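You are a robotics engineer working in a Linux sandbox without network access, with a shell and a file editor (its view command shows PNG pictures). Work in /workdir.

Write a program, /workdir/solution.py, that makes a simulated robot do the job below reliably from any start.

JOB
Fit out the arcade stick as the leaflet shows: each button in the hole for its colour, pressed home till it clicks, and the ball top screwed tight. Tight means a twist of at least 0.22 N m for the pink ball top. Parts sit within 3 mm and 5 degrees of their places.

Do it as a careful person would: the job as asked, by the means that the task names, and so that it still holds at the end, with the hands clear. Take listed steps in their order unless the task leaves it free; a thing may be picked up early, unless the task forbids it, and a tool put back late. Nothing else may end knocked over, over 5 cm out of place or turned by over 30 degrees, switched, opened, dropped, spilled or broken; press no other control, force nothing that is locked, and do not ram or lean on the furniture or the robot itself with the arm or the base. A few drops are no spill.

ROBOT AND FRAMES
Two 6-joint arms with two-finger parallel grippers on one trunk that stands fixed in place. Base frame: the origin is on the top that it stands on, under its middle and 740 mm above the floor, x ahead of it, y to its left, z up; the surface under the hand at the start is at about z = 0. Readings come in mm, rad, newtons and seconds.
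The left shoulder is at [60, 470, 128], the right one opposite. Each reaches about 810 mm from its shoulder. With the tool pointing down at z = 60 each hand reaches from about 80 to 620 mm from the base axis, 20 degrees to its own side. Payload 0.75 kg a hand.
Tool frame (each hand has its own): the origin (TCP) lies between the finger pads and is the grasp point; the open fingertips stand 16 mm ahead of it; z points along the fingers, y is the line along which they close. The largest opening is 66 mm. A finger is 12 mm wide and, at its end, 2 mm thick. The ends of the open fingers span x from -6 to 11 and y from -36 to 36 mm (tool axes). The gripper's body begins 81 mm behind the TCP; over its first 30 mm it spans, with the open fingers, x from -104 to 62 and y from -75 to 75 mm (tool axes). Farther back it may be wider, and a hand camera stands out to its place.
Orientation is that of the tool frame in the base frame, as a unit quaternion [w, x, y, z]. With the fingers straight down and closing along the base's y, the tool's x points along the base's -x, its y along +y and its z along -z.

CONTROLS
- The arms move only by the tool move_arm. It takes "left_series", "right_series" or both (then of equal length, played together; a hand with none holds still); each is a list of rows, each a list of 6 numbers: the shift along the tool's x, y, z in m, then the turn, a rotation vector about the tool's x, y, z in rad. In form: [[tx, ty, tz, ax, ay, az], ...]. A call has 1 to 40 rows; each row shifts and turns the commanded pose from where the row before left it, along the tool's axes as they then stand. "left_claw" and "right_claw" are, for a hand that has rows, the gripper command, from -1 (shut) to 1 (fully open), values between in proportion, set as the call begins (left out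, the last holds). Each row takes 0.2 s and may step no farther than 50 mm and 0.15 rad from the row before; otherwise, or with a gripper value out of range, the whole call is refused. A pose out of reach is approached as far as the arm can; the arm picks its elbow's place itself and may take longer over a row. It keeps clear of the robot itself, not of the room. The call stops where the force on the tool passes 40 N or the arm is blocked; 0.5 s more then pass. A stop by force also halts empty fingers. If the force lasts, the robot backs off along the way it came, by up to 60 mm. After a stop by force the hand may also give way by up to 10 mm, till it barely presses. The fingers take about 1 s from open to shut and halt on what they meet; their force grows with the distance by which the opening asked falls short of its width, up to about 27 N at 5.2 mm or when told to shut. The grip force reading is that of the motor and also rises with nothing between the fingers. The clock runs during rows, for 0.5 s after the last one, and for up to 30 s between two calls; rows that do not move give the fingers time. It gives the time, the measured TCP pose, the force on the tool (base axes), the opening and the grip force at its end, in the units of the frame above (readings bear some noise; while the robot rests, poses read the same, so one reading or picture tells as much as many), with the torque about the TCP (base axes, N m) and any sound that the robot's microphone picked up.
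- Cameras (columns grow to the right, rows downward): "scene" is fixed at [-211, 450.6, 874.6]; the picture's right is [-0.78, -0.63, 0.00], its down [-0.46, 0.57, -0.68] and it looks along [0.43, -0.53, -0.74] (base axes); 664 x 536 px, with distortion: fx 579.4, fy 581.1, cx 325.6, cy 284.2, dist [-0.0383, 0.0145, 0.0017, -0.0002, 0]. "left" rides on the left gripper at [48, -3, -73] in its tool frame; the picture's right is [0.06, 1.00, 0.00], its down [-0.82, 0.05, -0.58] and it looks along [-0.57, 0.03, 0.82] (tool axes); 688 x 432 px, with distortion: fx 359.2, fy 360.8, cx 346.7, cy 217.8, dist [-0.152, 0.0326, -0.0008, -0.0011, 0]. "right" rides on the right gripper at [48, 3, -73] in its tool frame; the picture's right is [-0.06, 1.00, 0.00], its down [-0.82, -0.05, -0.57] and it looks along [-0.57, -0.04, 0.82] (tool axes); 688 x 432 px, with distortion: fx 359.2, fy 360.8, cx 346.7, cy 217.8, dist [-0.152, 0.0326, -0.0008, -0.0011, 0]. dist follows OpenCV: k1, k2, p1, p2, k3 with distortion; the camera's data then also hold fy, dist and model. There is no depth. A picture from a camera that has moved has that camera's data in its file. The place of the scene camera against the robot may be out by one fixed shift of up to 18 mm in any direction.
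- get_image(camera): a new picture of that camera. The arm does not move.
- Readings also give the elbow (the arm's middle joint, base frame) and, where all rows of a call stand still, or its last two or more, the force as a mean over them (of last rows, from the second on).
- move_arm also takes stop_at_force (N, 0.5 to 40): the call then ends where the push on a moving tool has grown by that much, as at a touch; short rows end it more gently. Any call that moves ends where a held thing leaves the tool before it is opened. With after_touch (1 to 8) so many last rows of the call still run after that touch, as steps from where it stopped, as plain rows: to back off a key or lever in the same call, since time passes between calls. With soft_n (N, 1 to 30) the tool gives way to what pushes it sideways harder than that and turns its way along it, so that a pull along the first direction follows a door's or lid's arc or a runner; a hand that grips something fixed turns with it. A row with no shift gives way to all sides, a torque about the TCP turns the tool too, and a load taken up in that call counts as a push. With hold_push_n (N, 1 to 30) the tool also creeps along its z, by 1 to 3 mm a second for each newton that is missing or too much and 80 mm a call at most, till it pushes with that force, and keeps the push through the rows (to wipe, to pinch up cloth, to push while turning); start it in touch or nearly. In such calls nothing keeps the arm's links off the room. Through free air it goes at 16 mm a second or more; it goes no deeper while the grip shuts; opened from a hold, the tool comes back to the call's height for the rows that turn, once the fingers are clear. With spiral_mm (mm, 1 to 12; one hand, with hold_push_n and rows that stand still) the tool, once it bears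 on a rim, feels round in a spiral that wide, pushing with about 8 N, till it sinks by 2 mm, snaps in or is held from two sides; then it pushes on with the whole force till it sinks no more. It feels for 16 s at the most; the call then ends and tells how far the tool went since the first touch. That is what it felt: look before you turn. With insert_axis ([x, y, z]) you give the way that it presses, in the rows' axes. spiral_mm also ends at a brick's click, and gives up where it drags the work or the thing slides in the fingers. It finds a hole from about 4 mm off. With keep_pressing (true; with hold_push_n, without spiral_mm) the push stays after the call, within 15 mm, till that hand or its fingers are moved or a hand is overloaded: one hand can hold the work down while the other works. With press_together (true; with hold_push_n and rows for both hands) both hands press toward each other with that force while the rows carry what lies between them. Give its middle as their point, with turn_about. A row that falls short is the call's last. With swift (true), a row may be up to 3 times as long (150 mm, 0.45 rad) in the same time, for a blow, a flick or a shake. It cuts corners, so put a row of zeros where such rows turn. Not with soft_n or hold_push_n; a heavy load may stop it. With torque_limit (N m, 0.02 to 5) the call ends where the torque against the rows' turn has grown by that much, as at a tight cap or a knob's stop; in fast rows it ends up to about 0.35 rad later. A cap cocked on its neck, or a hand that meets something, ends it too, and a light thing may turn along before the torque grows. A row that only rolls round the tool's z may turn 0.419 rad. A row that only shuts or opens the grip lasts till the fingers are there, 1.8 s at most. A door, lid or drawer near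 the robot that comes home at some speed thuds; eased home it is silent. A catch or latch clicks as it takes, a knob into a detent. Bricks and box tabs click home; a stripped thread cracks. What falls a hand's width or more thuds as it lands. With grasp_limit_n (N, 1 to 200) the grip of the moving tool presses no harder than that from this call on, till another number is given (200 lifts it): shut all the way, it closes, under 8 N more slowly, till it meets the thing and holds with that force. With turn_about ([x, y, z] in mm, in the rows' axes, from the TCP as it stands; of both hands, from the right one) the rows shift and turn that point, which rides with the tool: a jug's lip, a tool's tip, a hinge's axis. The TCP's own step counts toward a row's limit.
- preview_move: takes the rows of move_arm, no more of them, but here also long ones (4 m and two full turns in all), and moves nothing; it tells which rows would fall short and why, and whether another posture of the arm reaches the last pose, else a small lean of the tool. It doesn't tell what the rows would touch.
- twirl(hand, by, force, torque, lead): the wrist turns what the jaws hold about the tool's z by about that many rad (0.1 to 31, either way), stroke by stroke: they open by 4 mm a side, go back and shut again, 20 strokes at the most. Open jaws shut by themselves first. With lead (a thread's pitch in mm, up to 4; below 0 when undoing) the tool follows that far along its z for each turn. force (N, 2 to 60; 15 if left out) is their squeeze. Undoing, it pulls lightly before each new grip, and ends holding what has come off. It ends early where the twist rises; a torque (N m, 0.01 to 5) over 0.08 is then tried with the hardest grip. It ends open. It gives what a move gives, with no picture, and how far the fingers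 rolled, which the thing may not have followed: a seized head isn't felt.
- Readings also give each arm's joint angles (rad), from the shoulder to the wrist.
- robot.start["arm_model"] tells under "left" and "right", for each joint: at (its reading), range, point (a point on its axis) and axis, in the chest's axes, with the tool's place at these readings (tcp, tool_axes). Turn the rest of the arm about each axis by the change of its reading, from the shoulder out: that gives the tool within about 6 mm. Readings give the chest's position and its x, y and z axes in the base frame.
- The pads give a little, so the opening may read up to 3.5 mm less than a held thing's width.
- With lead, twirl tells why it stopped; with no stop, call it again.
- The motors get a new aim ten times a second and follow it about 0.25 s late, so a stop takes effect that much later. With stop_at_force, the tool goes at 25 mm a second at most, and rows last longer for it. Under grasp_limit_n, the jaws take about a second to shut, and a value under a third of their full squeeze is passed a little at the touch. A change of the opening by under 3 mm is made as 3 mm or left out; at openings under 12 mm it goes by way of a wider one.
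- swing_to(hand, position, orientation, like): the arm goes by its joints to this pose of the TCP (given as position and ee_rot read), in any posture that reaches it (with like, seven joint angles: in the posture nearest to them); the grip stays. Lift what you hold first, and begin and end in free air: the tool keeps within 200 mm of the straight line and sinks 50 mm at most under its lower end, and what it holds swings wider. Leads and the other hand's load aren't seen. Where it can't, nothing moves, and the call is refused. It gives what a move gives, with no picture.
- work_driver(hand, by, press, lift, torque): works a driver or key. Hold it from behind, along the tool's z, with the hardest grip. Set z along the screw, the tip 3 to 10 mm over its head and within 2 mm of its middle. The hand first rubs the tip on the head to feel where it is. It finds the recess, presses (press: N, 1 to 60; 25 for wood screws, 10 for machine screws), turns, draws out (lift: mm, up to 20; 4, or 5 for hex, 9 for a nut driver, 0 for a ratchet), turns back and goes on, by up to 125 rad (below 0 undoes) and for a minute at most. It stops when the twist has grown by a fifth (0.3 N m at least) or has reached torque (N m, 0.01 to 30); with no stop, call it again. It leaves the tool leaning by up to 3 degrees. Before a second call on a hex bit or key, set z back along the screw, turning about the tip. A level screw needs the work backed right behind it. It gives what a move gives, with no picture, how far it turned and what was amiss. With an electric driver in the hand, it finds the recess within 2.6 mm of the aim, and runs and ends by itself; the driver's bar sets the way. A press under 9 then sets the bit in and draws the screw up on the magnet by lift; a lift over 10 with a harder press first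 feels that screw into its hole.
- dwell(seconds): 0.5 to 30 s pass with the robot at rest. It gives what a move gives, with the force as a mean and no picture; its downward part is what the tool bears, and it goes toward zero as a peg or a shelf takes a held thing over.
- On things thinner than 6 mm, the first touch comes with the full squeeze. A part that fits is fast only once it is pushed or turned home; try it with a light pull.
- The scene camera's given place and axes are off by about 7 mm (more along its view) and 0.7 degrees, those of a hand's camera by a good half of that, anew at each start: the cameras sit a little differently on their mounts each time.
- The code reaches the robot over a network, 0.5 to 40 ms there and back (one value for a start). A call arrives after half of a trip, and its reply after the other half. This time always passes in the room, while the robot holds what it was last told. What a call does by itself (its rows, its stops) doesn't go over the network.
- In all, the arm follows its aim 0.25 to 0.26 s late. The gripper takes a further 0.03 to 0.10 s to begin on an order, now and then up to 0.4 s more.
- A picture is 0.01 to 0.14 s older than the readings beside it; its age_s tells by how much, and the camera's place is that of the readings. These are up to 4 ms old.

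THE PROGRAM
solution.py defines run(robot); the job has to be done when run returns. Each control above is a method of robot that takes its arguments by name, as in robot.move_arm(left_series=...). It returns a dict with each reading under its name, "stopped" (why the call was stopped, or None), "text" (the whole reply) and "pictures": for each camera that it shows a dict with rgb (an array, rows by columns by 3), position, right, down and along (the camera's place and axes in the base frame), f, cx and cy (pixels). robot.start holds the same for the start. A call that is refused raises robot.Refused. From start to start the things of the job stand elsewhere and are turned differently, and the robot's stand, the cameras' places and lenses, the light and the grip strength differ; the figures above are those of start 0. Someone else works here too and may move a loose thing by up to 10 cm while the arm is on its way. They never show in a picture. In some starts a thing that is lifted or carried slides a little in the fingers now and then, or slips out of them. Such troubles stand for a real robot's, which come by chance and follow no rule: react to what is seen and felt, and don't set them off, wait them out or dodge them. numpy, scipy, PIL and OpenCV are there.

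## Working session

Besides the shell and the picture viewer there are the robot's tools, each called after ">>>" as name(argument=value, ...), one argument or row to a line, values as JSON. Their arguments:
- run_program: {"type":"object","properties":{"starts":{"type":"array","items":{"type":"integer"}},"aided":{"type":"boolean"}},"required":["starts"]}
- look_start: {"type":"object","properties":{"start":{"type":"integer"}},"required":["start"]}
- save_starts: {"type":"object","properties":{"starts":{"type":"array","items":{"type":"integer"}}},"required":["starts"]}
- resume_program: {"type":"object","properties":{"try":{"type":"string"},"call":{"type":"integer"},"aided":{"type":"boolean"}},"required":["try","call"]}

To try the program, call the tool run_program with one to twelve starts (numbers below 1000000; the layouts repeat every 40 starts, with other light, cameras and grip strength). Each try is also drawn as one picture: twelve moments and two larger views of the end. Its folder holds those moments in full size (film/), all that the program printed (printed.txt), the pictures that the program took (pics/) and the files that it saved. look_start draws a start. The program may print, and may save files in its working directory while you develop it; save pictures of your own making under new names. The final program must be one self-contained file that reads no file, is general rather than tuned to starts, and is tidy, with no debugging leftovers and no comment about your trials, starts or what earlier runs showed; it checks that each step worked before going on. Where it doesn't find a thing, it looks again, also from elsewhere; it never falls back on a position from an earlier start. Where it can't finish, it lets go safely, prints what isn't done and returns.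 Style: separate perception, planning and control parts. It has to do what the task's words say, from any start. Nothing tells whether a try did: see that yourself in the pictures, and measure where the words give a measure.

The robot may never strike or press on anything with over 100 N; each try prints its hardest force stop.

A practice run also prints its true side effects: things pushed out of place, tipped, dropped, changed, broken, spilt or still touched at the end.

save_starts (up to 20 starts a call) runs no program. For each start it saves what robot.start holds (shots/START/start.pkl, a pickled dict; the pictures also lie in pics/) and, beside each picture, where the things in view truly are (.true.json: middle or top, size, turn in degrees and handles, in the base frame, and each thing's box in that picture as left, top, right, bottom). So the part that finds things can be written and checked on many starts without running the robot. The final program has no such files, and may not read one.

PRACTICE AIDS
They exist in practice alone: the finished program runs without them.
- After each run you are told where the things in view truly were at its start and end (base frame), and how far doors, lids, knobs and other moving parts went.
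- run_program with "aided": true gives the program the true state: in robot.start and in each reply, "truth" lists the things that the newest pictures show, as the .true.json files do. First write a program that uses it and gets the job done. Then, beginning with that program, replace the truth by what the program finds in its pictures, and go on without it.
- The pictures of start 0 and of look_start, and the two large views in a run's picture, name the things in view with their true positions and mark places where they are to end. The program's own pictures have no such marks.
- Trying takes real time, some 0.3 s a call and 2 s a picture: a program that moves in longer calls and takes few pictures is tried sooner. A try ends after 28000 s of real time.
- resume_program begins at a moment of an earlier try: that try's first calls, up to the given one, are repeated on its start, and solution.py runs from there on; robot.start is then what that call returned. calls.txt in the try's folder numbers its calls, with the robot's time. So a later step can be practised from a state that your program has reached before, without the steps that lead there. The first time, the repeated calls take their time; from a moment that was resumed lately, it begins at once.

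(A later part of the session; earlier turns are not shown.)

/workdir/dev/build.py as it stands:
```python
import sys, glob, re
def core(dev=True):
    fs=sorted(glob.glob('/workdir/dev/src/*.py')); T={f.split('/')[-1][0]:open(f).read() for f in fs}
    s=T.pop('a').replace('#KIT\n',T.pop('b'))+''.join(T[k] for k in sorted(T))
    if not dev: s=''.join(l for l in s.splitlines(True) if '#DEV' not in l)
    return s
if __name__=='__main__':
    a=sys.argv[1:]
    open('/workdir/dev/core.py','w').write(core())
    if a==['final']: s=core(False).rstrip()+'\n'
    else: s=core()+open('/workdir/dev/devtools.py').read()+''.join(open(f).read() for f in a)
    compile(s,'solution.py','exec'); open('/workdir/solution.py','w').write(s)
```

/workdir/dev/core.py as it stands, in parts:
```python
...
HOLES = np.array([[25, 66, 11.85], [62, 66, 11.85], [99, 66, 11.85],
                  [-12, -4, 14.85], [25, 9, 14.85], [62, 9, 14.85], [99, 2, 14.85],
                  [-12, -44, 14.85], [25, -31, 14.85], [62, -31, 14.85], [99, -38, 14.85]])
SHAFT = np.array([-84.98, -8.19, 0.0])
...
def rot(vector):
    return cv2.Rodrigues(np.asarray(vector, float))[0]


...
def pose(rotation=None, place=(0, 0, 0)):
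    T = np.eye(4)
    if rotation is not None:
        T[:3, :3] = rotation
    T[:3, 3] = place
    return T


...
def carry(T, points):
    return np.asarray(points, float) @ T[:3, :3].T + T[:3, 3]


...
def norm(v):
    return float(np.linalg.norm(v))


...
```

```bash
cd /workdir; cat dev/src/f_arm.py dev/devtools.py dev/e1.py dev/lp.py dev/sheet.py
```

```text
# =====================================================================================
# Control
# =====================================================================================

FULL_OPENING = 66.0


class Arm:
    """Moves one arm to true poses, making up for the dead band that friction gives each joint."""

    def __init__(self, robot, hand, calibration):
        self.robot, self.hand, self.calibration = robot, hand, calibration
        self.chain = calibration.chains[hand]
        self.reply = robot.start
        self.q = self._joints(robot.start)
        self.lead = np.zeros(6)  # the command minus the motors' reading

    # ---- readings

    def _joints(self, reply):
        w, x, y, z = reply[self.hand + "_ee_rot"]
        read = pose(Rotation.from_quat([x, y, z, w]).as_matrix(), reply[self.hand + "_position"])
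        return self.chain.solve(read, np.array(reply[self.hand + "_joint angles"])[self.chain.used])

    def _arrive(self, q, commanded=None):
        self.calibration.moved(self.hand, 250 * norm(q - self.q))
        low, high = self._dead_band(q)
        command = self.q + self.lead if commanded is None else commanded
        self.q, self.lead = q, np.clip(command - q, low, high)

    def take(self, reply, commanded=None):
        self.reply = reply
        self._arrive(self._joints(reply), commanded)
        return reply

    @property
    def tool(self):
        return self.calibration.tool(self.hand, self.q)

    @property
    def camera(self):
        return self.calibration.camera(self.hand, self.q)

    @property
    def gap(self):
        return self.reply[self.hand + "_finger_gap"]

    @property
    def force(self):
        return np.array(self.reply[self.hand + "_contact_force"])

    def picture(self):
        picture = Picture(self.robot.get_image(camera=self.hand)["pictures"][self.hand])
        self._arrive(self.chain.solve(picture.read_pose @ inverse(MOUNT[self.hand]), self.q))
        return picture

    # ---- motion

    def _dead_band(self, q):
        """By how much the command has to lead each joint to move it down, and up, its range."""
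        reach = norm((self.chain.wrist(self.chain.forward(q)) - self.chain.shoulder)[:2])
        low = np.array([-3.5, -0.072 * reach, -10.0, -3.0, -6.0, -4.5])
        high = np.array([3.5, 0.02 * reach, 4.5, 3.0, 6.0, 4.5])
        return low / 1000, high / 1000

    def _path(self, target, step):
        """Motor angles along a straight line to the target pose."""
        here = self.tool
        yaw_now = self.chain.outward(here[:3, 3])
        seed = self.q.copy()
        swing = wrap(self.chain.outward(target[:3, 3]) - yaw_now)
        seed[0] += swing * self.chain.axes[0, 2]
        turned = rot([0, 0, swing]) @ here[:3, :3]
        roll = rotvec(turned.T @ target[:3, :3])[2] * np.dot(self.chain.axes[5], self.chain.tool[:3, 2])
        seed[5] = wrap(seed[5] + roll)
        end = self.calibration.motors_for(self.hand, target, seed)
        turn = max(norm(rotvec(here[:3, :3].T @ target[:3, :3])), np.abs(end - self.q).max() / 1.5)
        count = int(max(1, np.ceil(norm(target[:3, 3] - here[:3, 3]) / step), np.ceil(turn / 0.11)))
        path = []
        for share in np.linspace(0, 1, count + 1)[1:]:
            q = self.q + share * (end - self.q)
            place = here[:3, 3] + share * (target[:3, 3] - here[:3, 3])
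            path.append(self.calibration.motors_for(self.hand, pose(self.calibration.tool(self.hand, q)[:3, :3], place), q))
        return path

    def _commands(self, path):
        """Joint commands that drag the joints along the path in spite of their friction."""
        commands, lead, last = [], self.lead.copy(), self.q.copy()
        for q in path:
            low, high = self._dead_band(q)
            moving = np.abs(q - last) > 0.0012
            lead = np.where(moving, np.where(q > last, high, low), lead)
            last = np.where(moving, q, last)
            commands.append(last + lead)
        return commands

    def _rows(self, commands):
        rows, last = [], self.chain.forward(self.q + self.lead)
        for command in commands:
            goal = self.chain.forward(command)
            step = six(inverse(last) @ goal)
            parts = int(max(1, np.ceil(norm(step[:3]) / 48), np.ceil(norm(step[3:]) / 0.145)))
            for k in range(parts):
                shift = rot(step[3:] * k / parts).T @ step[:3] / parts
                rows.append([*(shift / 1000), *(step[3:] / parts)])
            last = goal
        return rows

    def send(self, rows, opening=None, commanded=None, **options):
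        rows = [[float(v) for v in row] for row in rows]
        if opening is not None:
            options[self.hand + "_claw"] = float(np.clip(2 * opening / FULL_OPENING - 1, -1, 1))
        reply = self.robot.move_arm(**{self.hand + "_series": rows}, **options)
        return self.take(reply, None if reply["stopped"] else commanded)

    def move(self, target, step=35.0, opening=None, **options):
        """One straight move. Returns the reason why it was stopped, if it was."""
        commands = self._commands(self._path(target, step))
        for first in range(0, len(commands), 18):
            some = commands[first:first + 18]
            stopped = self.send(self._rows(some), opening, some[-1], **options)["stopped"]
            if stopped:
                return stopped
        return None

    def grip(self, opening, **options):
        return self.send([[0] * 6], opening, **options)


import pickle, time, sys
np.set_printoptions(precision=2, suppress=True, linewidth=170)
class Rec:
    """logs calls"""
    def __init__(s,robot): s.r=robot; s.start=robot.start; s.Refused=robot.Refused; s.log=[]
    def __getattr__(s,name):
        def f(**k):
            r=getattr(s.r,name)(**k); s.log.append((name,k,{a:b for a,b in r.items() if a!='pictures'})); return r
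        return f
def extra(r):
    return ' | '.join(l for l in r['text'].split('\n') if not l.startswith(('left_','right_','chest','clock','left joints','right joints')))
class Ex:
    """experiment helper"""
    def __init__(s,robot,hands=('right',),views=3):
        s.robot=Rec(robot); S=robot.start; s.S=S; s.pics=[]
        s.ch={h:Chain(S['arm_model'][h],np.array([0,0,128.])) for h in HANDS}; s.cal=cal=Calibration(s.ch)
        s.arm={h:Arm(s.robot,h,cal) for h in HANDS}; s.T=S['truth']; s.open=list(range(11))
        c=s.T[0]; cal.put_case([*c['centre'][:2],np.radians(c['yaw'])]); cal.covariance[0,0]=cal.covariance[1,1]=0.3**2; cal.covariance[2,2]=0.008**2
        for h in HANDS: cal.see_fingers(h,Picture(S['pictures'][h]),66,True)
        for h in hands:
            a=s.arm[h]; sg=1 if h=='left' else -1
            a.move(pose(pointing_down(0),[290,sg*330,250]))
            C=cal.case()[:3,3]; out=a.chain.outward(C)
            for k,(dy,z,lean) in enumerate(((0,220,0),(0.9,170,-0.15),(-0.9,150,0))[:views]):
                R=pointing_down(out+dy,lean); p=C-bearing(out+dy)*10; p[2]=z
                while a.chain.stretch(pose(R,p))>0.93: p-=5*bearing(out)
                a.move(pose(R,p)); s.look(h,'cal',reaches=(25,20,12,8,5,3,2) if k==0 else (8,5,3,2))
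            if h=='left' and len(hands)>1 and hands[-1]!='left': a.move(pose(pointing_down(0),[290,sg*330,250]))
            if h=='right' and len(hands)>1 and hands[-1]!='right': a.move(pose(pointing_down(0),[290,sg*330,250]))
    def look(s,h,tag,case=True,reaches=(4,3,2),hide=None):
        a=s.arm[h]; pic=a.picture(); cal=s.cal; b=inverse(cal.case())@a.tool
        if case:
            m=finger_mask(pic,a.gap,inverse(cal.mount(h)))
            if hide is not None: m|=hide(pic)
            ok=cal.see_case(h,a.q,pic,s.open,m,reaches); d=six(inverse(b)@inverse(cal.case())@a.tool)
            print('  look',len(s.pics),tag,ok,cal.last,'change',d[:3],np.degrees(d[3:]))
        s.pics.append(dict(tag=tag,hand=h,rgb=pic.rgb,f=pic.focal,c=pic.centre,dist=pic.dist,tool=a.tool,mount=cal.mount(h),case=cal.case(),gap=a.gap,open=list(s.open)))
        return pic
    def go(s,h,T,tag='',tries=1,tol=0.6,**k):
        a=s.arm[h]; o=[]
        for i in range(tries):
            st=a.move(T,**k); e=a.tool[:3,3]-T[:3,3]; o.append(str(e.round(1)))
            if st or norm(e)<tol: break
        print('go',tag,' '.join(o),'rot %.1f'%np.degrees(norm(rotvec(a.tool[:3,:3].T@T[:3,:3]))),'F',a.force,(st or '')[:40]); return st
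    def state(s,h,tag):
        a=s.arm[h]; print(tag,'tcp(case)',(inverse(s.cal.case())@a.tool)[:3,3],'gap',a.gap,'gf',a.reply[h+'_grasp_force'],'F',a.force,'Tq',a.reply[h+'_ft_torque'],'t',a.reply['clock'],extra(a.reply))
    def truth(s,name,cam='scene'):
        r=s.robot.get_image(camera=cam)
        for t in r['truth']:
            if name in t['name']: print('   truth',t['name'],carry(inverse(s.cal.case()),t['centre']),t['foot_top_z'],'tilt',t['tilt'],'yaw',t['yaw'])
    def part(s,name,k=0): return np.array([t for t in s.T if name in t['name']][k]['centre'])
    def save(s): pickle.dump((s.pics,s.robot.log),open('log.pkl','wb'))
def run(robot):
    E=Ex(robot); h='right'; a=E.arm[h]; cal=E.cal
    try:
      for name,k,mode in (('red',3,'plain'),('yellow',4,'spiral'),('blue',6,'off')):
        p=E.part(name); yaw=a.chain.outward(p); R=pointing_down(yaw); at=lambda z: pose(R,np.r_[p[:2],z]-R@[3,0,0])
        E.go(h,shifted(a.tool,[0,0,150-a.tool[2,3]])); E.go(h,at(150),opening=50); E.go(h,at(65),'hover',3); E.look(h,'hover',False)
        E.go(h,at(35),'down',2,1.0,step=12); E.look(h,'down',False)
        a.grip(0); E.state(h,'gripped'); E.look(h,'gripped',False)
        E.go(h,at(130),'lift'); E.state(h,'lifted'); E.look(h,'lifted',False)
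        H=carry(cal.case(),HOLES[k]*[1,1,0]); R=pointing_down(a.chain.outward(H)); off=R@[1.5,1.5,0] if mode=='off' else 0
        over=lambda z: pose(R,H+off+[0,0,z+31]-R@[3,0,0])
        def hide(pic):
            m=pic.blank(); P=np.vstack([circle(24)*18+[3,0,z] for z in (2,32)]); cv2.fillConvexPoly(m,cv2.convexHull(pic.project(carry(inverse(cal.mount(h)),P)).astype(np.int32)),1); return m>0
        E.go(h,over(45),'above'); E.look(h,'above',hide=hide)
        E.go(h,over(7),'near',4); E.look(h,'near',hide=hide); E.go(h,over(7),'near',4)
        if mode=='spiral':
            a.send([[0]*6]*3,hold_push_n=8,spiral_mm=4)
        else: E.go(h,over(-10),'in',step=4,stop_at_force=8)
        E.state(h,'in'); E.look(h,'in',False); E.truth(name)
        if mode=='off': a.send([[0]*6]*3,hold_push_n=8,spiral_mm=4); E.state(h,'spiral'); E.look(h,'spiral',False); E.truth(name)
        a.grip(40); E.state(h,'opened'); E.open.remove(k)
        E.go(h,over(15),'up',step=15); E.look(h,'released',False); E.truth(name)
        a.grip(0)
        E.go(h,over(-12),'press',step=5,stop_at_force=6); E.state(h,'touch'); E.look(h,'touch',False)
        for f in (10,20):
            a.send([[0]*6]*6,hold_push_n=f); E.state(h,'push%d'%f)
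        E.go(h,over(20),'up',step=15); E.look(h,'pressed',False); E.truth(name)
    finally: E.save()
import sys, glob, pickle, cv2
sys.path.insert(0,'/workdir/dev'); from sheet import sheet
P,_=pickle.load(open(glob.glob('/workdir/runs/%s*/log.pkl'%sys.argv[1])[0],'rb'))
idx=list(eval(sys.argv[2])); cols=int(sys.argv[3]); crop=eval(sys.argv[4]) if len(sys.argv)>4 else (0,688,0,432,1)
sheet([cv2.resize(P[i]['rgb'][crop[2]:crop[3],crop[0]:crop[1],::-1],None,fx=crop[4],fy=crop[4],interpolation=cv2.INTER_CUBIC if crop[4]>=1 else cv2.INTER_AREA) for i in idx],cols,'/workdir/dev/a.png',['%d %s'%(i,P[i]['tag']) for i in idx])
import sys, glob, cv2, numpy as np, os
def sheet(ims, cols, out, labels=None):
    h=max(i.shape[0] for i in ims); w=max(i.shape[1] for i in ims)
    rows=(len(ims)+cols-1)//cols
    S=np.zeros((rows*h,cols*w,3),np.uint8)
    for k,i in enumerate(ims):
        i=i.copy()
        if labels: cv2.putText(i,str(labels[k]),(5,20),0,0.6,(0,255,255),2)
        S[k//cols*h:k//cols*h+i.shape[0],k%cols*w:k%cols*w+i.shape[1]]=i
    cv2.imwrite(out,S)
if __name__=='__main__':
    run=glob.glob('/workdir/runs/%s*'%sys.argv[1])[0]
    fs=sorted(f for f in glob.glob(run+'/pics/*.png') if not os.path.basename(f).startswith('000'))
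    idx=eval(sys.argv[2]); cols=int(sys.argv[3]) if len(sys.argv)>3 else 2
    sc=float(sys.argv[4]) if len(sys.argv)>4 else 1
    ims=[cv2.imread(fs[i]) for i in idx]
    ims=[cv2.resize(i,None,fx=sc,fy=sc,interpolation=cv2.INTER_AREA if sc<1 else cv2.INTER_CUBIC) for i in ims]
    sheet(ims,cols,'/workdir/dev/a.png',['%d:%s'%(i,os.path.basename(fs[i])[:-4]) for i in idx])
```

```bash
cd /workdir; python3 dev/lp.py 008 "range(3,15)" 3 "(0,688,0,432,0.9)"; python3 -c "
import json
T=json.load(open('shots/3/pics/000_scene.true.json'))
for t in T: print(t)
" | cut -c1-420
```

```text
time_s
things
```

View /workdir/dev/a.png

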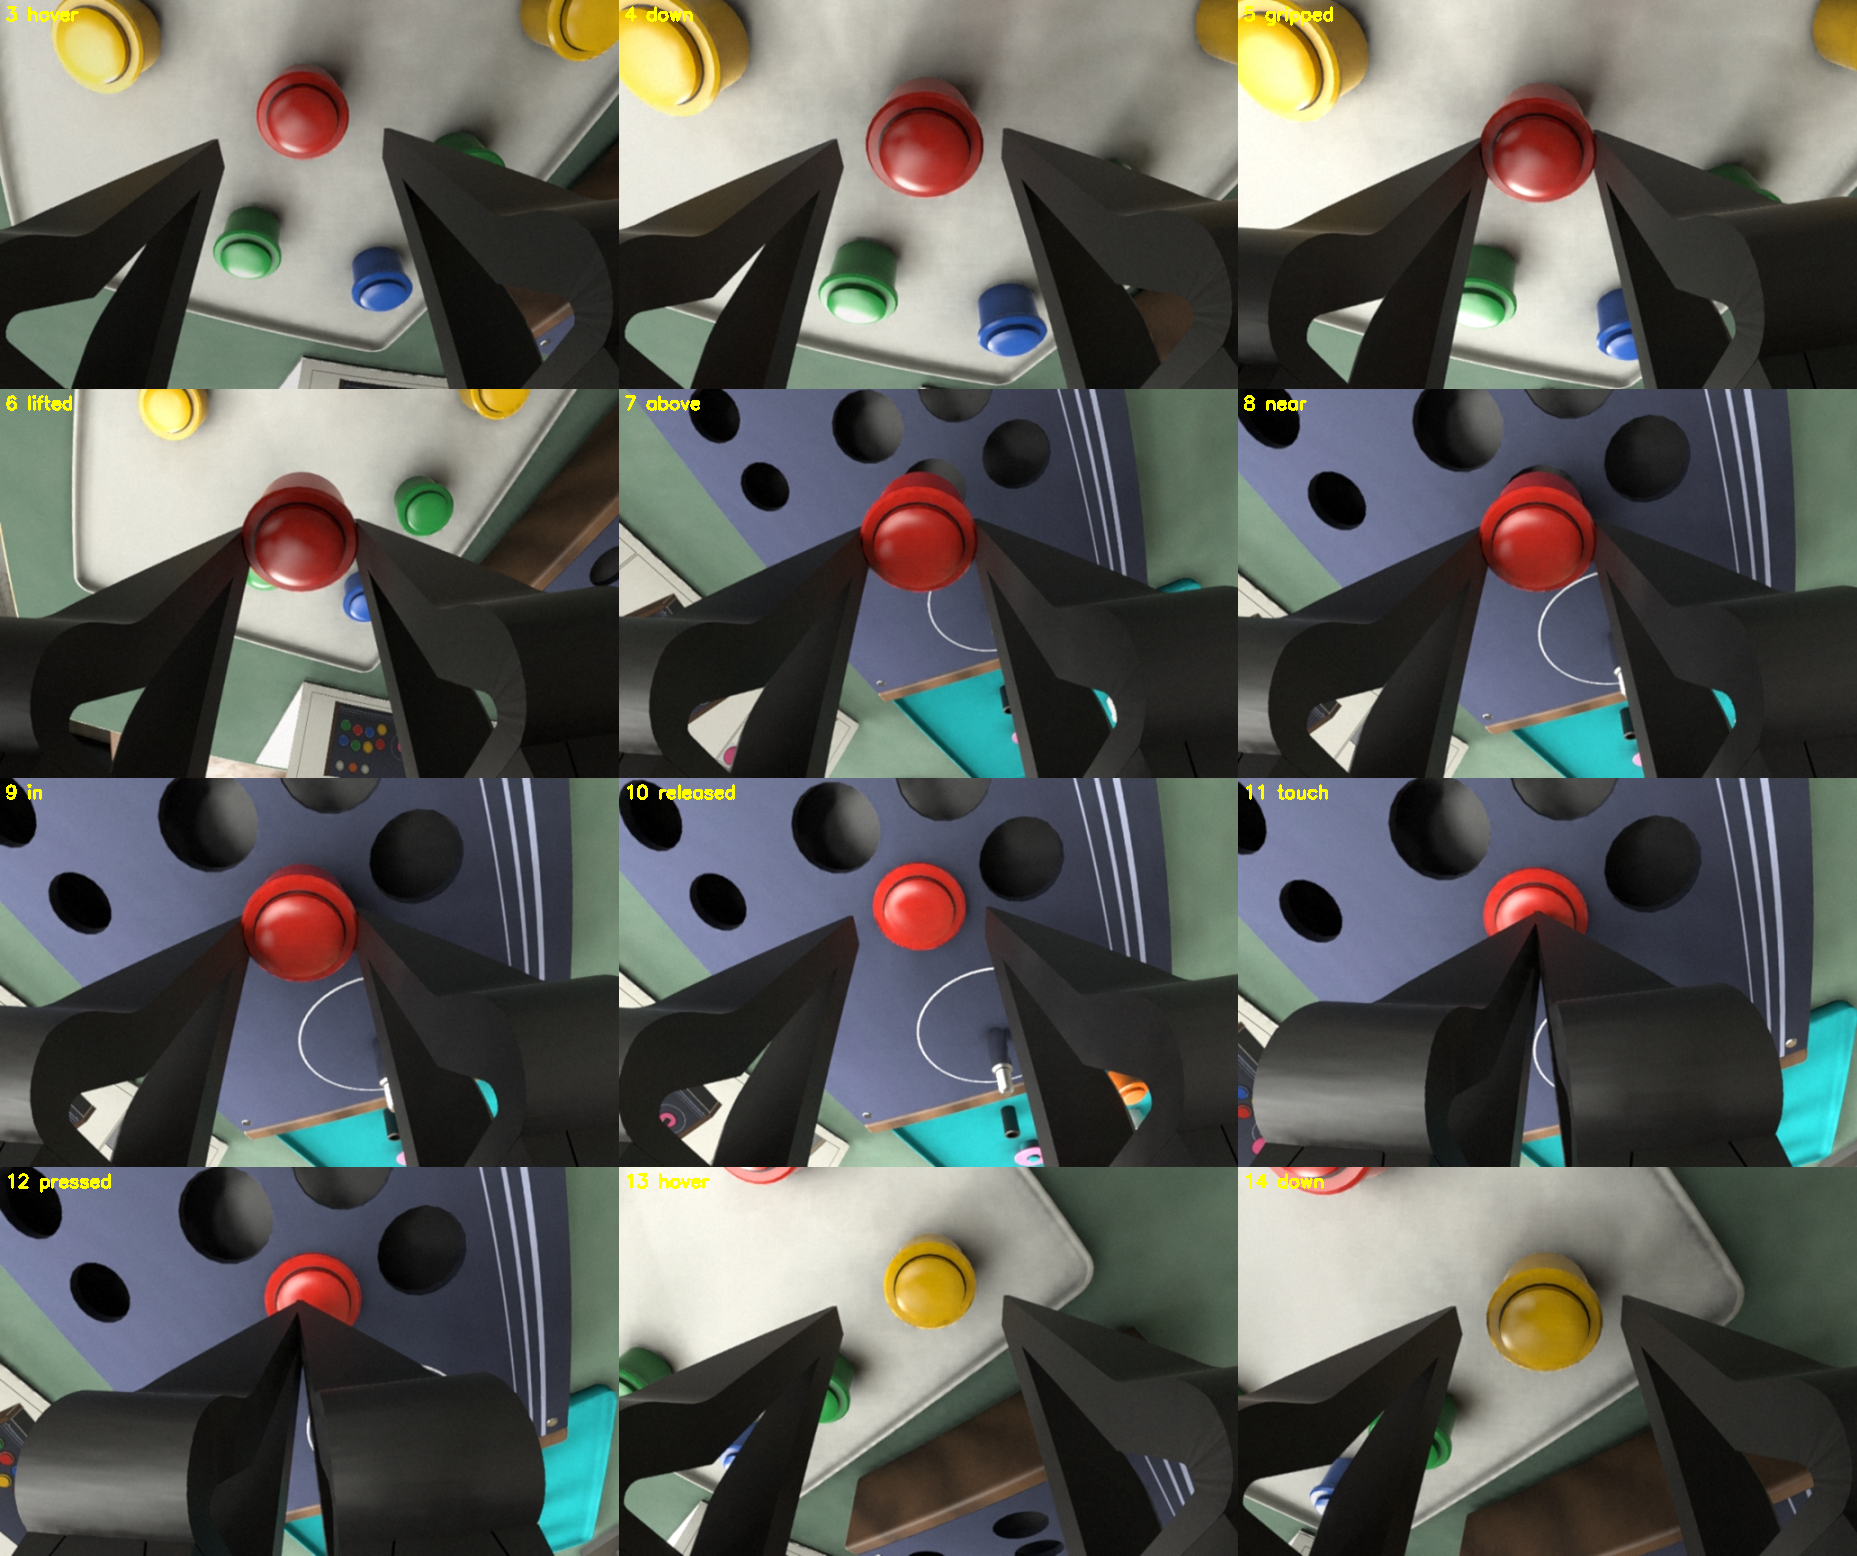

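View /workdir/start0/pics/000_scene.png

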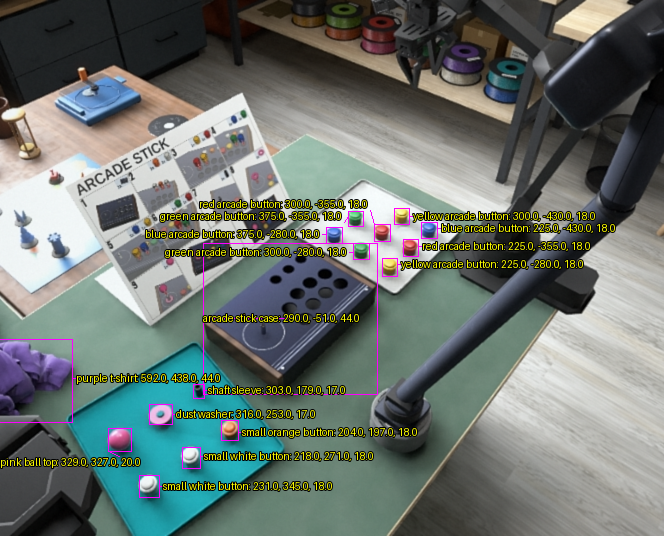

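```bash
cd /workdir; python3 -c "
import json
T=json.load(open('shots/3/pics/000_scene.true.json'))
for t in T['things']: print(t)
" | cut -c1-330; python3 -c "
import pickle
P=pickle.load(open('runs/005_start0/log.pkl','rb'))
print(type(P), len(P)); 
x=P[0]
print(type(x), len(x))
print(x.keys() if hasattr(x,'keys') else [type(a) for a in x][:5])
"; ls runs/005_start0/pics | head -80
```

```text
{'name': 'arcade stick case', 'centre': [281.0, -64.0, 44.0], 'size': [280.0, 192.0, 88.0], 'yaw': -96.0, 'tilt': 0, 'foot_top_z': [0.0, 89.0], 'box': [193, 224, 369, 394]}
{'name': 'shaft sleeve', 'centre': [323.0, 162.0, 17.0], 'size': [13.0, 13.0, 25.0], 'yaw': -94.0, 'tilt': 0, 'foot_top_z': [4.0, 29.0], 'box': [197, 398, 207, 413]}
{'name': 'dust washer', 'centre': [328.0, 237.0, 17.0], 'size': [38.0, 38.0, 2.0], 'yaw': -94.0, 'tilt': 0, 'foot_top_z': [16.0, 18.0], 'box': [163, 433, 188, 457]}
{'name': 'red arcade button', 'centre': [300.0, -355.0, 18.0], 'size': [33.0, 33.0, 28.0], 'yaw': -90.0, 'tilt': 0, 'foot_top_z': [4.0, 32.0], 'box': [326, 190, 343, 208]}
{'name': 'yellow arcade button', 'centre': [225.0, -280.0, 18.0], 'size': [33.0, 33.0, 28.0], 'yaw': -90.0, 'tilt': 0, 'foot_top_z': [4.0, 32.0], 'box': [348, 223, 365, 243]}
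{'name': 'green arcade button', 'centre': [375.0, -355.0, 18.0], 'size': [33.0, 33.0, 28.0], 'yaw': -90.0, 'tilt': 0, 'foot_top_z': [4.0, 32.0], 'box': [293, 180, 309, 198]}
{'name': 'blue arcade button', 'centre': [225.0, -430.0, 18.0], 'size': [33.0, 33.0, 28.0], 'yaw': -90.0, 'tilt': 0, 'foot_top_z': [4.0, 32.0], 'box': [374, 176, 390, 193]}
{'name': 'yellow arcade button', 'centre': [300.0, -430.0, 18.0], 'size': [33.0, 33.0, 28.0], 'yaw': -90.0, 'tilt': 0, 'foot_top_z': [4.0, 32.0], 'box': [340, 167, 356, 185]}
{'name': 'blue arcade button', 'centre': [375.0, -280.0, 18.0], 'size': [33.0, 33.0, 28.0], 'yaw': -90.0, 'tilt': 0, 'foot_top_z': [4.0, 32.0], 'box': [278, 204, 294, 222]}
{'name': 'red arcade button', 'centre': [225.0, -355.0, 18.0], 'size': [33.0, 33.0, 28.0], 'yaw': -90.0, 'tilt': 0, 'foot_top_z': [4.0, 32.0], 'box': [362, 199, 378, 217]}
{'name': 'green arcade button', 'centre': [300.0, -280.0, 18.0], 'size': [33.0, 33.0, 28.0], 'yaw': -90.0, 'tilt': 0, 'foot_top_z': [4.0, 32.0], 'box': [313, 213, 330, 232]}
{'name': 'small white button', 'centre': [228.0, 243.0, 18.0], 'size': [27.0, 27.0, 28.0], 'yaw': -94.0, 'tilt': 0, 'foot_top_z': [4.0, 32.0], 'box': [223, 461, 242, 483]}
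{'name': 'small orange button', 'centre': [223.0, 168.0, 18.0], 'size': [27.0, 27.0, 28.0], 'yaw': -94.0, 'tilt': 0, 'foot_top_z': [4.0, 32.0], 'box': [248, 419, 266, 440]}
{'name': 'small white button', 'centre': [233.0, 318.0, 18.0], 'size': [27.0, 27.0, 28.0], 'yaw': -94.0, 'tilt': 0, 'foot_top_z': [4.0, 32.0], 'box': [205, 507, 214, 519]}
{'name': 'pink ball top', 'centre': [333.0, 312.0, 20.0], 'size': [35.0, 35.0, 33.0], 'yaw': -94.0, 'tilt': 0, 'foot_top_z': [4.0, 37.0], 'box': [134, 475, 159, 501]}
{'name': 'purple t-shirt', 'centre': [592.0, 438.0, 44.0], 'corners': [[655.0, 513.0, 61.0], [502.0, 509.0, 3.0], [527.0, 290.0, 7.0], [676.0, 337.0, 2.0]], 'top_z': 144.0, 'own_corners': [[498.0, 430.0, 3.0], [602.0, 456.0, 2.0], [511.0, 309.0, 12.0], [523.0, 497.0, 1.0]], 'lies_open': 0.12, 'neck': [702.0, 406.0, 5.0], 'box': 
<class 'list'> 19
<class 'dict'> 6
dict_keys(['stopped', 'text', 'taken', 'truth', 'pictures', 'last'])
000_left.json
000_left.png
000_right.json
000_right.png
000_scene.json
000_scene.png
002_right.json
002_right.png
004_right.json
004_right.png
006_right.json
006_right.png
010_right.json
010_right.png
012_right.json
012_right.png
015_right.json
015_right.png
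017_right.json
017_right.png
019_right.json
019_right.png
022_right.json
022_right.png
024_right.json
024_right.png
027_right.json
027_right.png
030_right.json
030_right.png
033_left.json
033_left.png
036_left.json
036_left.png
038_left.json
038_left.png
040_left.json
040_left.png
044_left.json
044_left.png
046_left.json
046_left.png
048_scene.json
048_scene.png
```

```bash
cd /workdir; python3 dev/sheet.py 005 "range(12,18)" 2 1.3
```

```text
(no output)
```

View /workdir/dev/a.png

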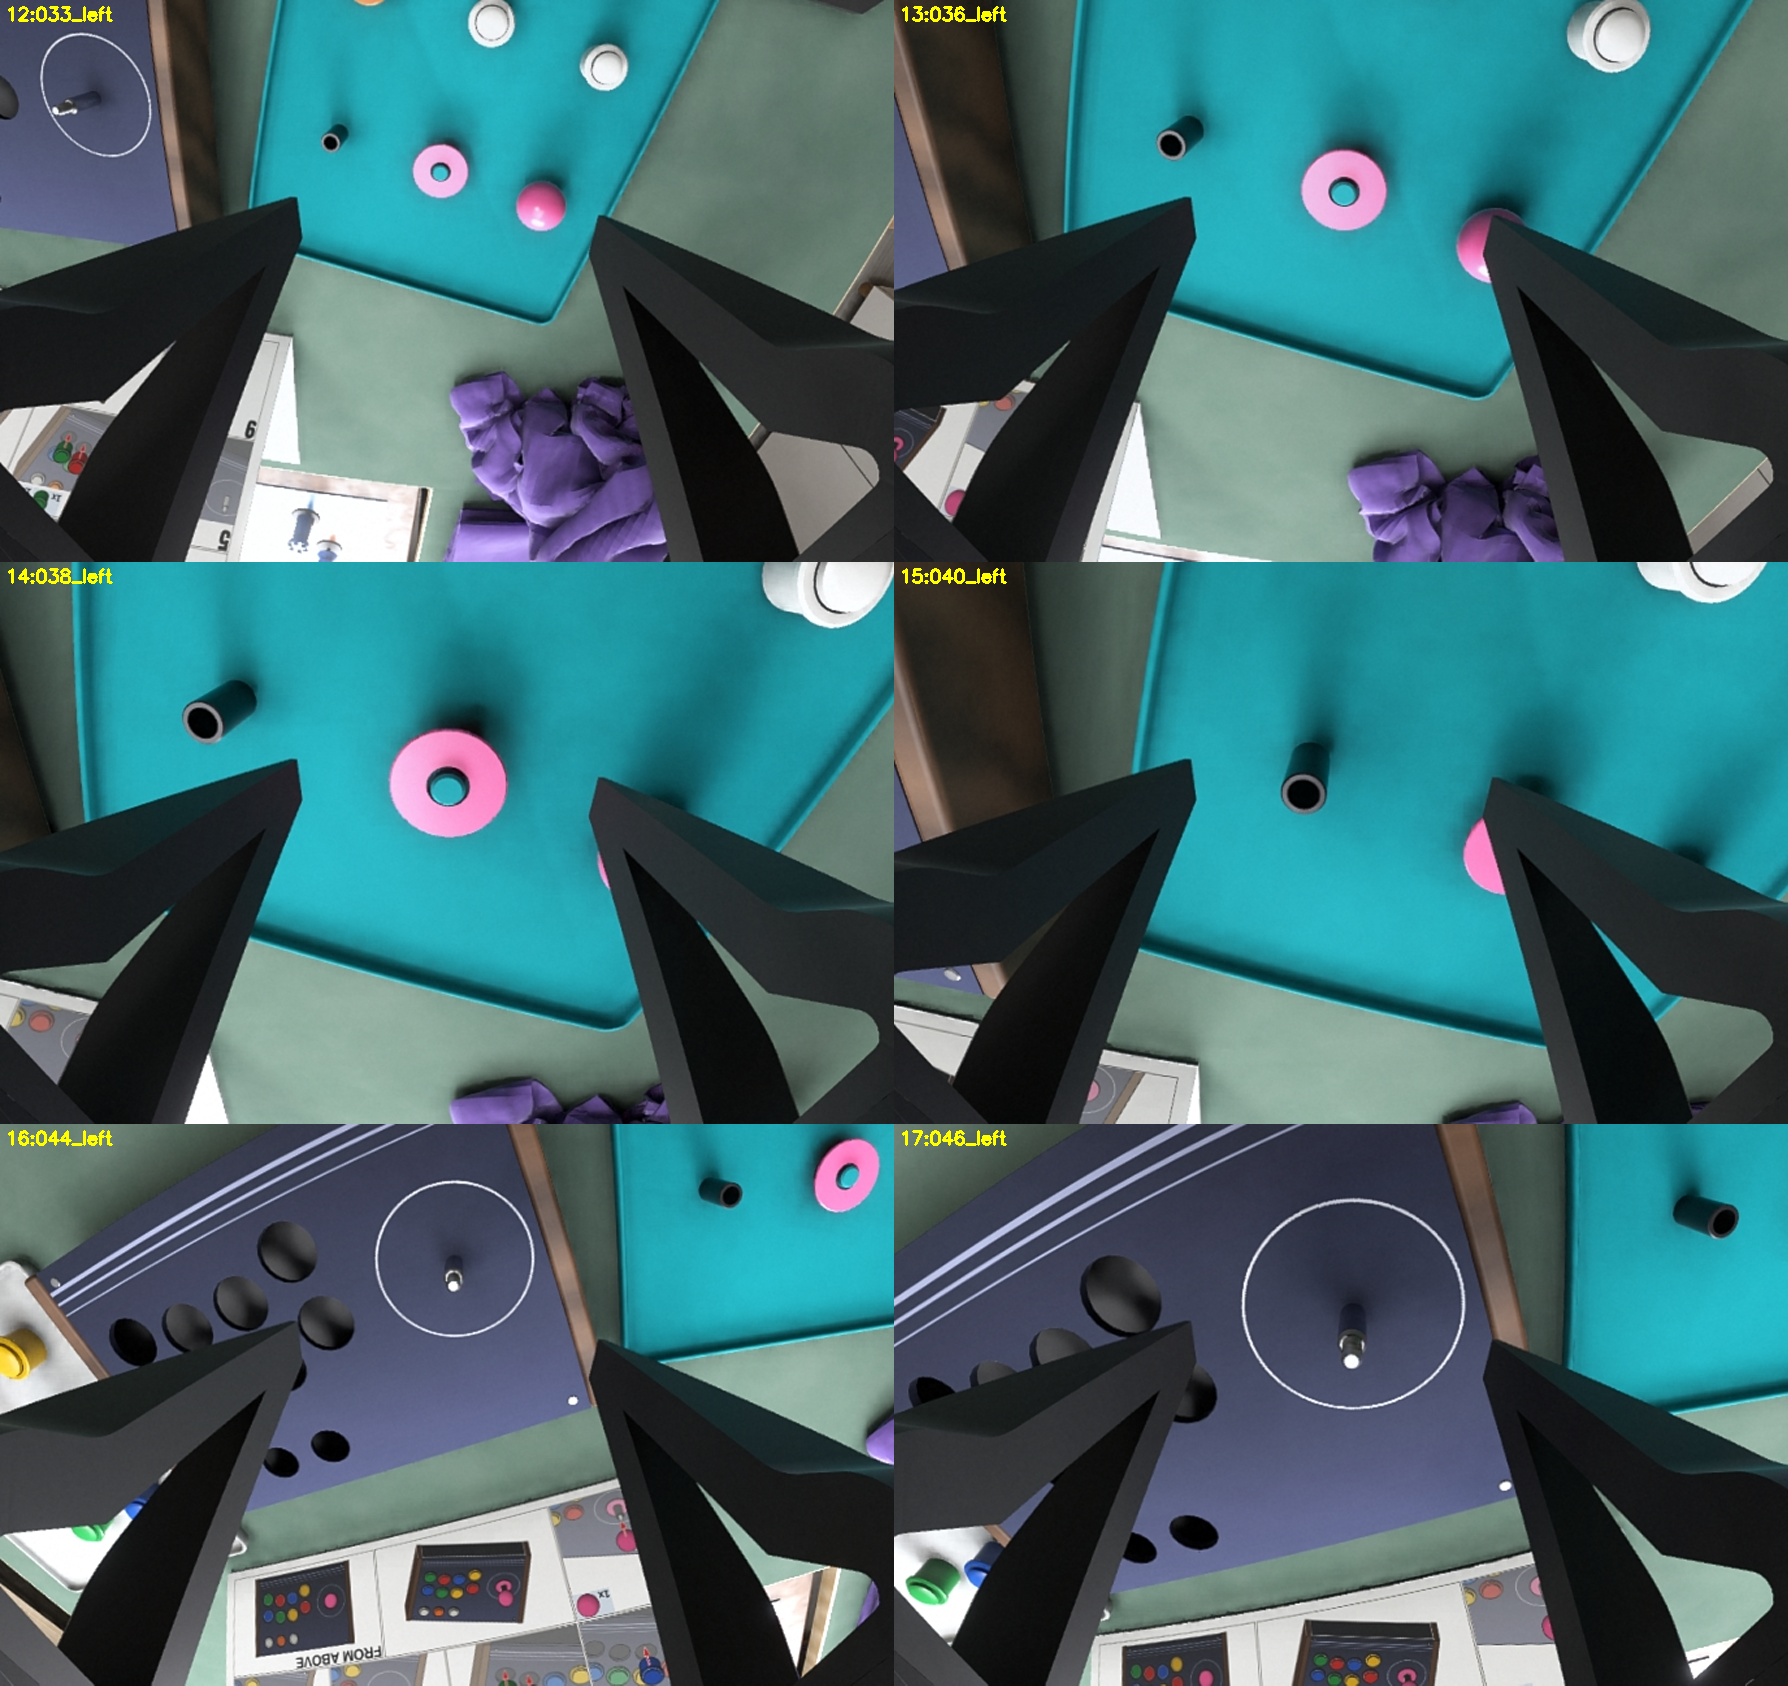

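```bash
cd /workdir; python3 dev/lp.py 008 "[4,6,8,9,14,15,17,18,19,25,27,28]" 4 "(255,415,65,245,3)"; python3 - <<'E'
import pickle
P,_=pickle.load(open('runs/008_start3/log.pkl','rb'))
print([(i,p['tag']) for i,p in enumerate(P)])
E
```

```text
[(0, 'cal'), (1, 'cal'), (2, 'cal'), (3, 'hover'), (4, 'down'), (5, 'gripped'), (6, 'lifted'), (7, 'above'), (8, 'near'), (9, 'in'), (10, 'released'), (11, 'touch'), (12, 'pressed'), (13, 'hover'), (14, 'down'), (15, 'gripped'), (16, 'lifted'), (17, 'above'), (18, 'near'), (19, 'in'), (20, 'released'), (21, 'touch'), (22, 'pressed'), (23, 'hover'), (24, 'down'), (25, 'gripped'), (26, 'lifted'), (27, 'above'), (28, 'near'), (29, 'in'), (30, 'spiral'), (31, 'released'), (32, 'touch'), (33, 'pressed')]
```

View /workdir/dev/a.png

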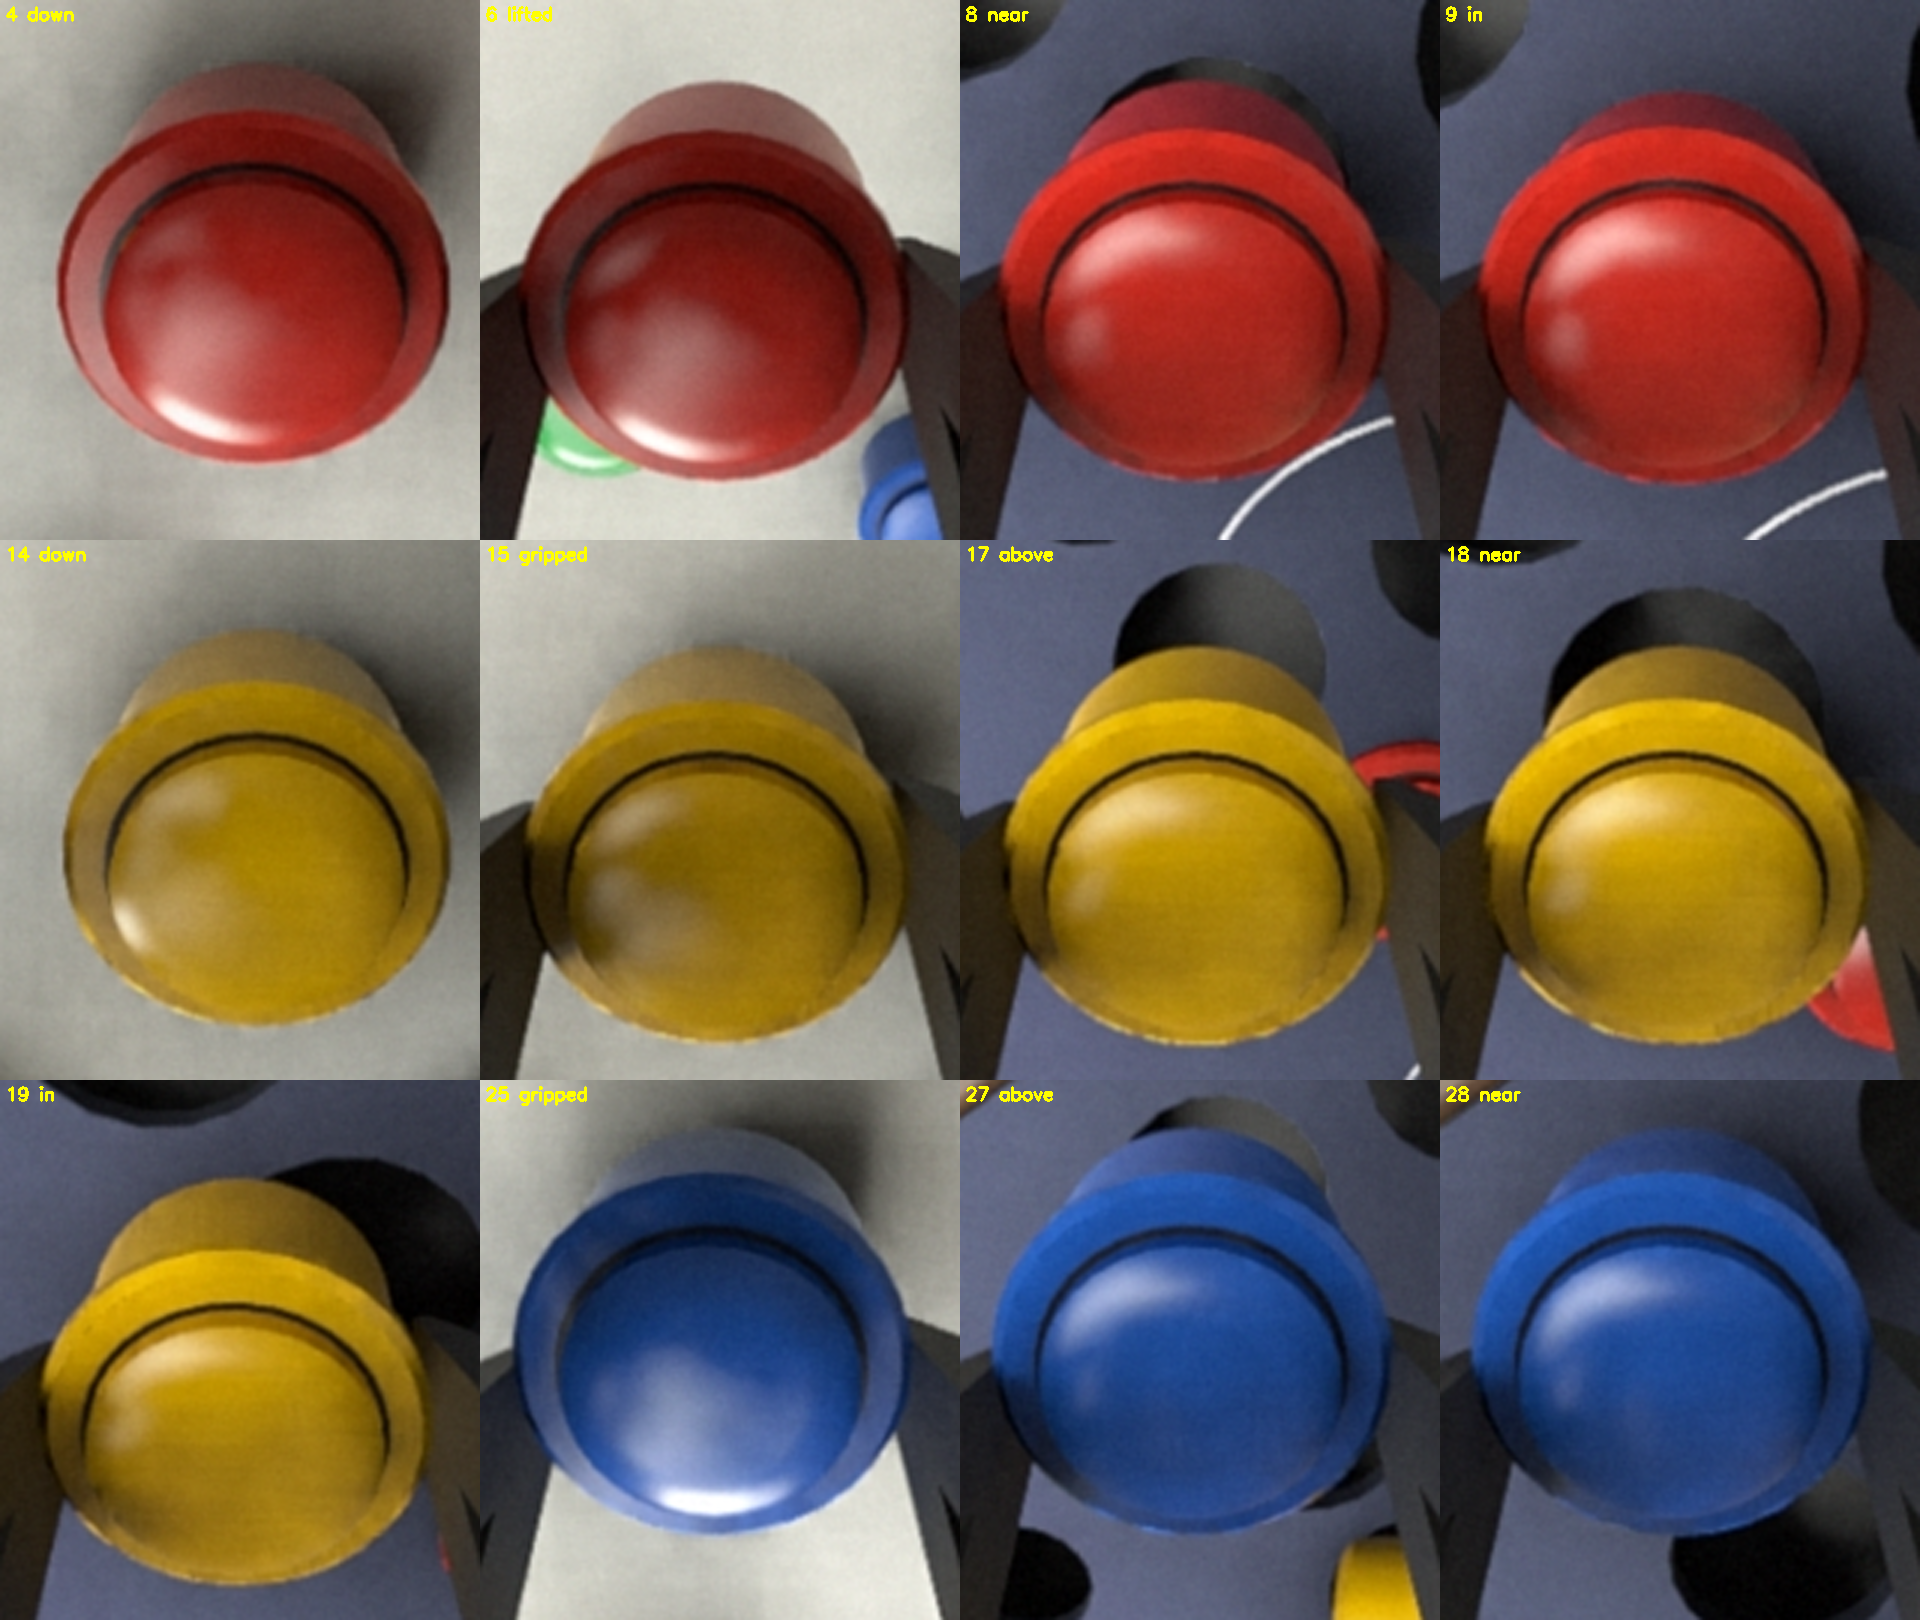

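```bash
cd /workdir; python3 dev/build.py dev/e1.py; python3 - <<'E'
import sys,json; sys.path.insert(0,'dev')
from core import *
L=np.array([60,470]);Rr=np.array([60,-470])
import pickle
for s in range(40):
    T=json.load(open(f'shots/{s}/pics/000_scene.true.json'))['things']
    c=[t for t in T if 'case' in t['name']][0]
    C=pose(rot([0,0,np.radians(c['yaw'])]),c['centre'])
    sh=carry(C,SHAFT)[:2]; H=carry(C,HOLES*[1,1,0])[:,:2]
    d=lambda P,S: np.linalg.norm(np.atleast_2d(P)-S,axis=1).round().astype(int)
    print(s,c['centre'][:2],c['yaw'],'shaft L',d(sh,L),'R',d(sh,Rr),'small L',d(H[:3],L),'R',d(H[:3],Rr),'bigR',d(H[3:],Rr).max(), len(T))
E
```

```text
0 [290.0, -51.0] -90.0 shaft L [489] R [551] small L [621 654 687] R [493 464 436] bigR 487 16
1 [257.0, -117.0] -92.0 shaft L [537] R [478] small L [668 702 736] R [418 389 362] bigR 413 16
2 [274.0, -66.0] -95.0 shaft L [499] R [534] small L [631 663 695] R [465 434 404] bigR 467 16
3 [281.0, -64.0] -96.0 shaft L [500] R [539] small L [633 665 697] R [470 439 408] bigR 472 16
4 [309.0, -57.0] 85.0 shaft L [661] R [412] small L [530 497 464] R [481 516 552] bigR 588 16
5 [278.0, -72.0] -89.0 shaft L [502] R [526] small L [633 667 701] R [470 442 414] bigR 462 16
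6 [289.0, -59.0] 15.0 shaft L [578] R [409] small L [516 525 537] R [536 561 587] bigR 545 16
7 [233.0, -31.0] -7.0 shaft L [506] R [450] small L [484 505 528] R [542 553 566] bigR 508 16
8 [241.0, -62.0] -167.0 shaft L [569] R [508] small L [626 625 627] R [379 356 336] bigR 489 16
9 [259.0, -119.0] -167.0 shaft L [628] R [470] small L [686 685 686] R [339 313 289] bigR 445 16
10 [258.0, -161.0] 152.0 shaft L [719] R [391] small L [693 670 648] R [300 302 308] bigR 412 16
11 [278.0, -47.0] 2.0 shaft L [545] R [433] small L [510 528 547] R [546 564 584] bigR 533 16
12 [271.0, -62.0] -7.0 shaft L [544] R [429] small L [529 551 574] R [530 544 560] bigR 504 16
13 [251.0, -55.0] 161.0 shaft L [610] R [481] small L [597 578 560] R [389 389 392] bigR 502 16
14 [239.0, -107.0] 98.0 shaft L [689] R [343] small L [572 535 498] R [394 428 463] bigR 509 16
15 [279.0, -71.0] -90.0 shaft L [502] R [528] small L [634 667 701] R [470 441 414] bigR 464 16
16 [271.0, -62.0] -93.0 shaft L [492] R [535] small L [625 657 690] R [469 439 409] bigR 469 16
17 [259.0, -149.0] -89.0 shaft L [567] R [448] small L [695 730 765] R [398 372 348] bigR 386 16
18 [283.0, -58.0] -93.0 shaft L [494] R [543] small L [626 659 691] R [479 449 420] bigR 478 16
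19 [289.0, -154.0] -86.0 shaft L [581] R [454] small L [709 744 779] R [419 396 375] bigR 397 16
20 [265.0, -133.0] -172.0 shaft L [650] R [459] small L [698 694 692] R [328 304 283] bigR 436 16
21 [293.0, -67.0] -166.0 shaft L [597] R [533] small L [647 644 643] R [402 375 350] bigR 506 16
22 [231.0, -72.0] 167.0 shaft L [609] R [464] small L [615 600 587] R [364 361 361] bigR 479 16
23 [280.0, -60.0] -90.0 shaft L [493] R [538] small L [624 657 691] R [480 450 423] bigR 474 16
24 [255.0, -67.0] 1.0 shaft L [558] R [408] small L [519 535 553] R [518 535 554] bigR 502 16
25 [290.0, -80.0] -175.0 shaft L [620] R [513] small L [653 645 639] R [385 363 344] bigR 496 16
26 [294.0, -87.0] -172.0 shaft L [624] R [513] small L [663 657 652] R [383 359 337] bigR 491 16
27 [253.0, -97.0] -2.0 shaft L [582] R [383] small L [548 565 584] R [490 507 526] bigR 473 16
28 [274.0, -49.0] -171.0 shaft L [579] R [533] small L [621 616 613] R [405 383 363] bigR 515 16
29 [257.0, -50.0] -180.0 shaft L [584] R [513] small L [611 601 594] R [394 379 367] bigR 509 16
30 [232.0, -75.0] -169.0 shaft L [579] R [490] small L [635 634 635] R [363 342 323] bigR 474 16
31 [314.0, -56.0] -92.0 shaft L [506] R [558] small L [639 670 703] R [501 473 445] bigR 494 16
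32 [243.0, -161.0] -96.0 shaft L [576] R [435] small L [707 740 774] R [371 341 313] bigR 368 16
33 [315.0, -70.0] -89.0 shaft L [517] R [543] small L [649 682 715] R [495 468 442] bigR 482 16
34 [302.0, -59.0] 85.0 shaft L [661] R [406] small L [529 496 463] R [476 512 548] bigR 583 15
35 [271.0, -55.0] -21.0 shaft L [518] R [456] small L [538 567 597] R [534 540 549] bigR 488 16
36 [288.0, -124.0] -16.0 shaft L [596] R [389] small L [602 627 654] R [485 497 512] bigR 456 16
37 [273.0, -52.0] -1.0 shaft L [544] R [431] small L [515 534 555] R [539 556 575] bigR 522 16
38 [233.0, -74.0] 160.0 shaft L [620] R [454] small L [611 592 575] R [365 367 372] bigR 477 16
39 [275.0, -60.0] -89.0 shaft L [490] R [536] small L [621 655 689] R [478 449 421] bigR 472 16
```

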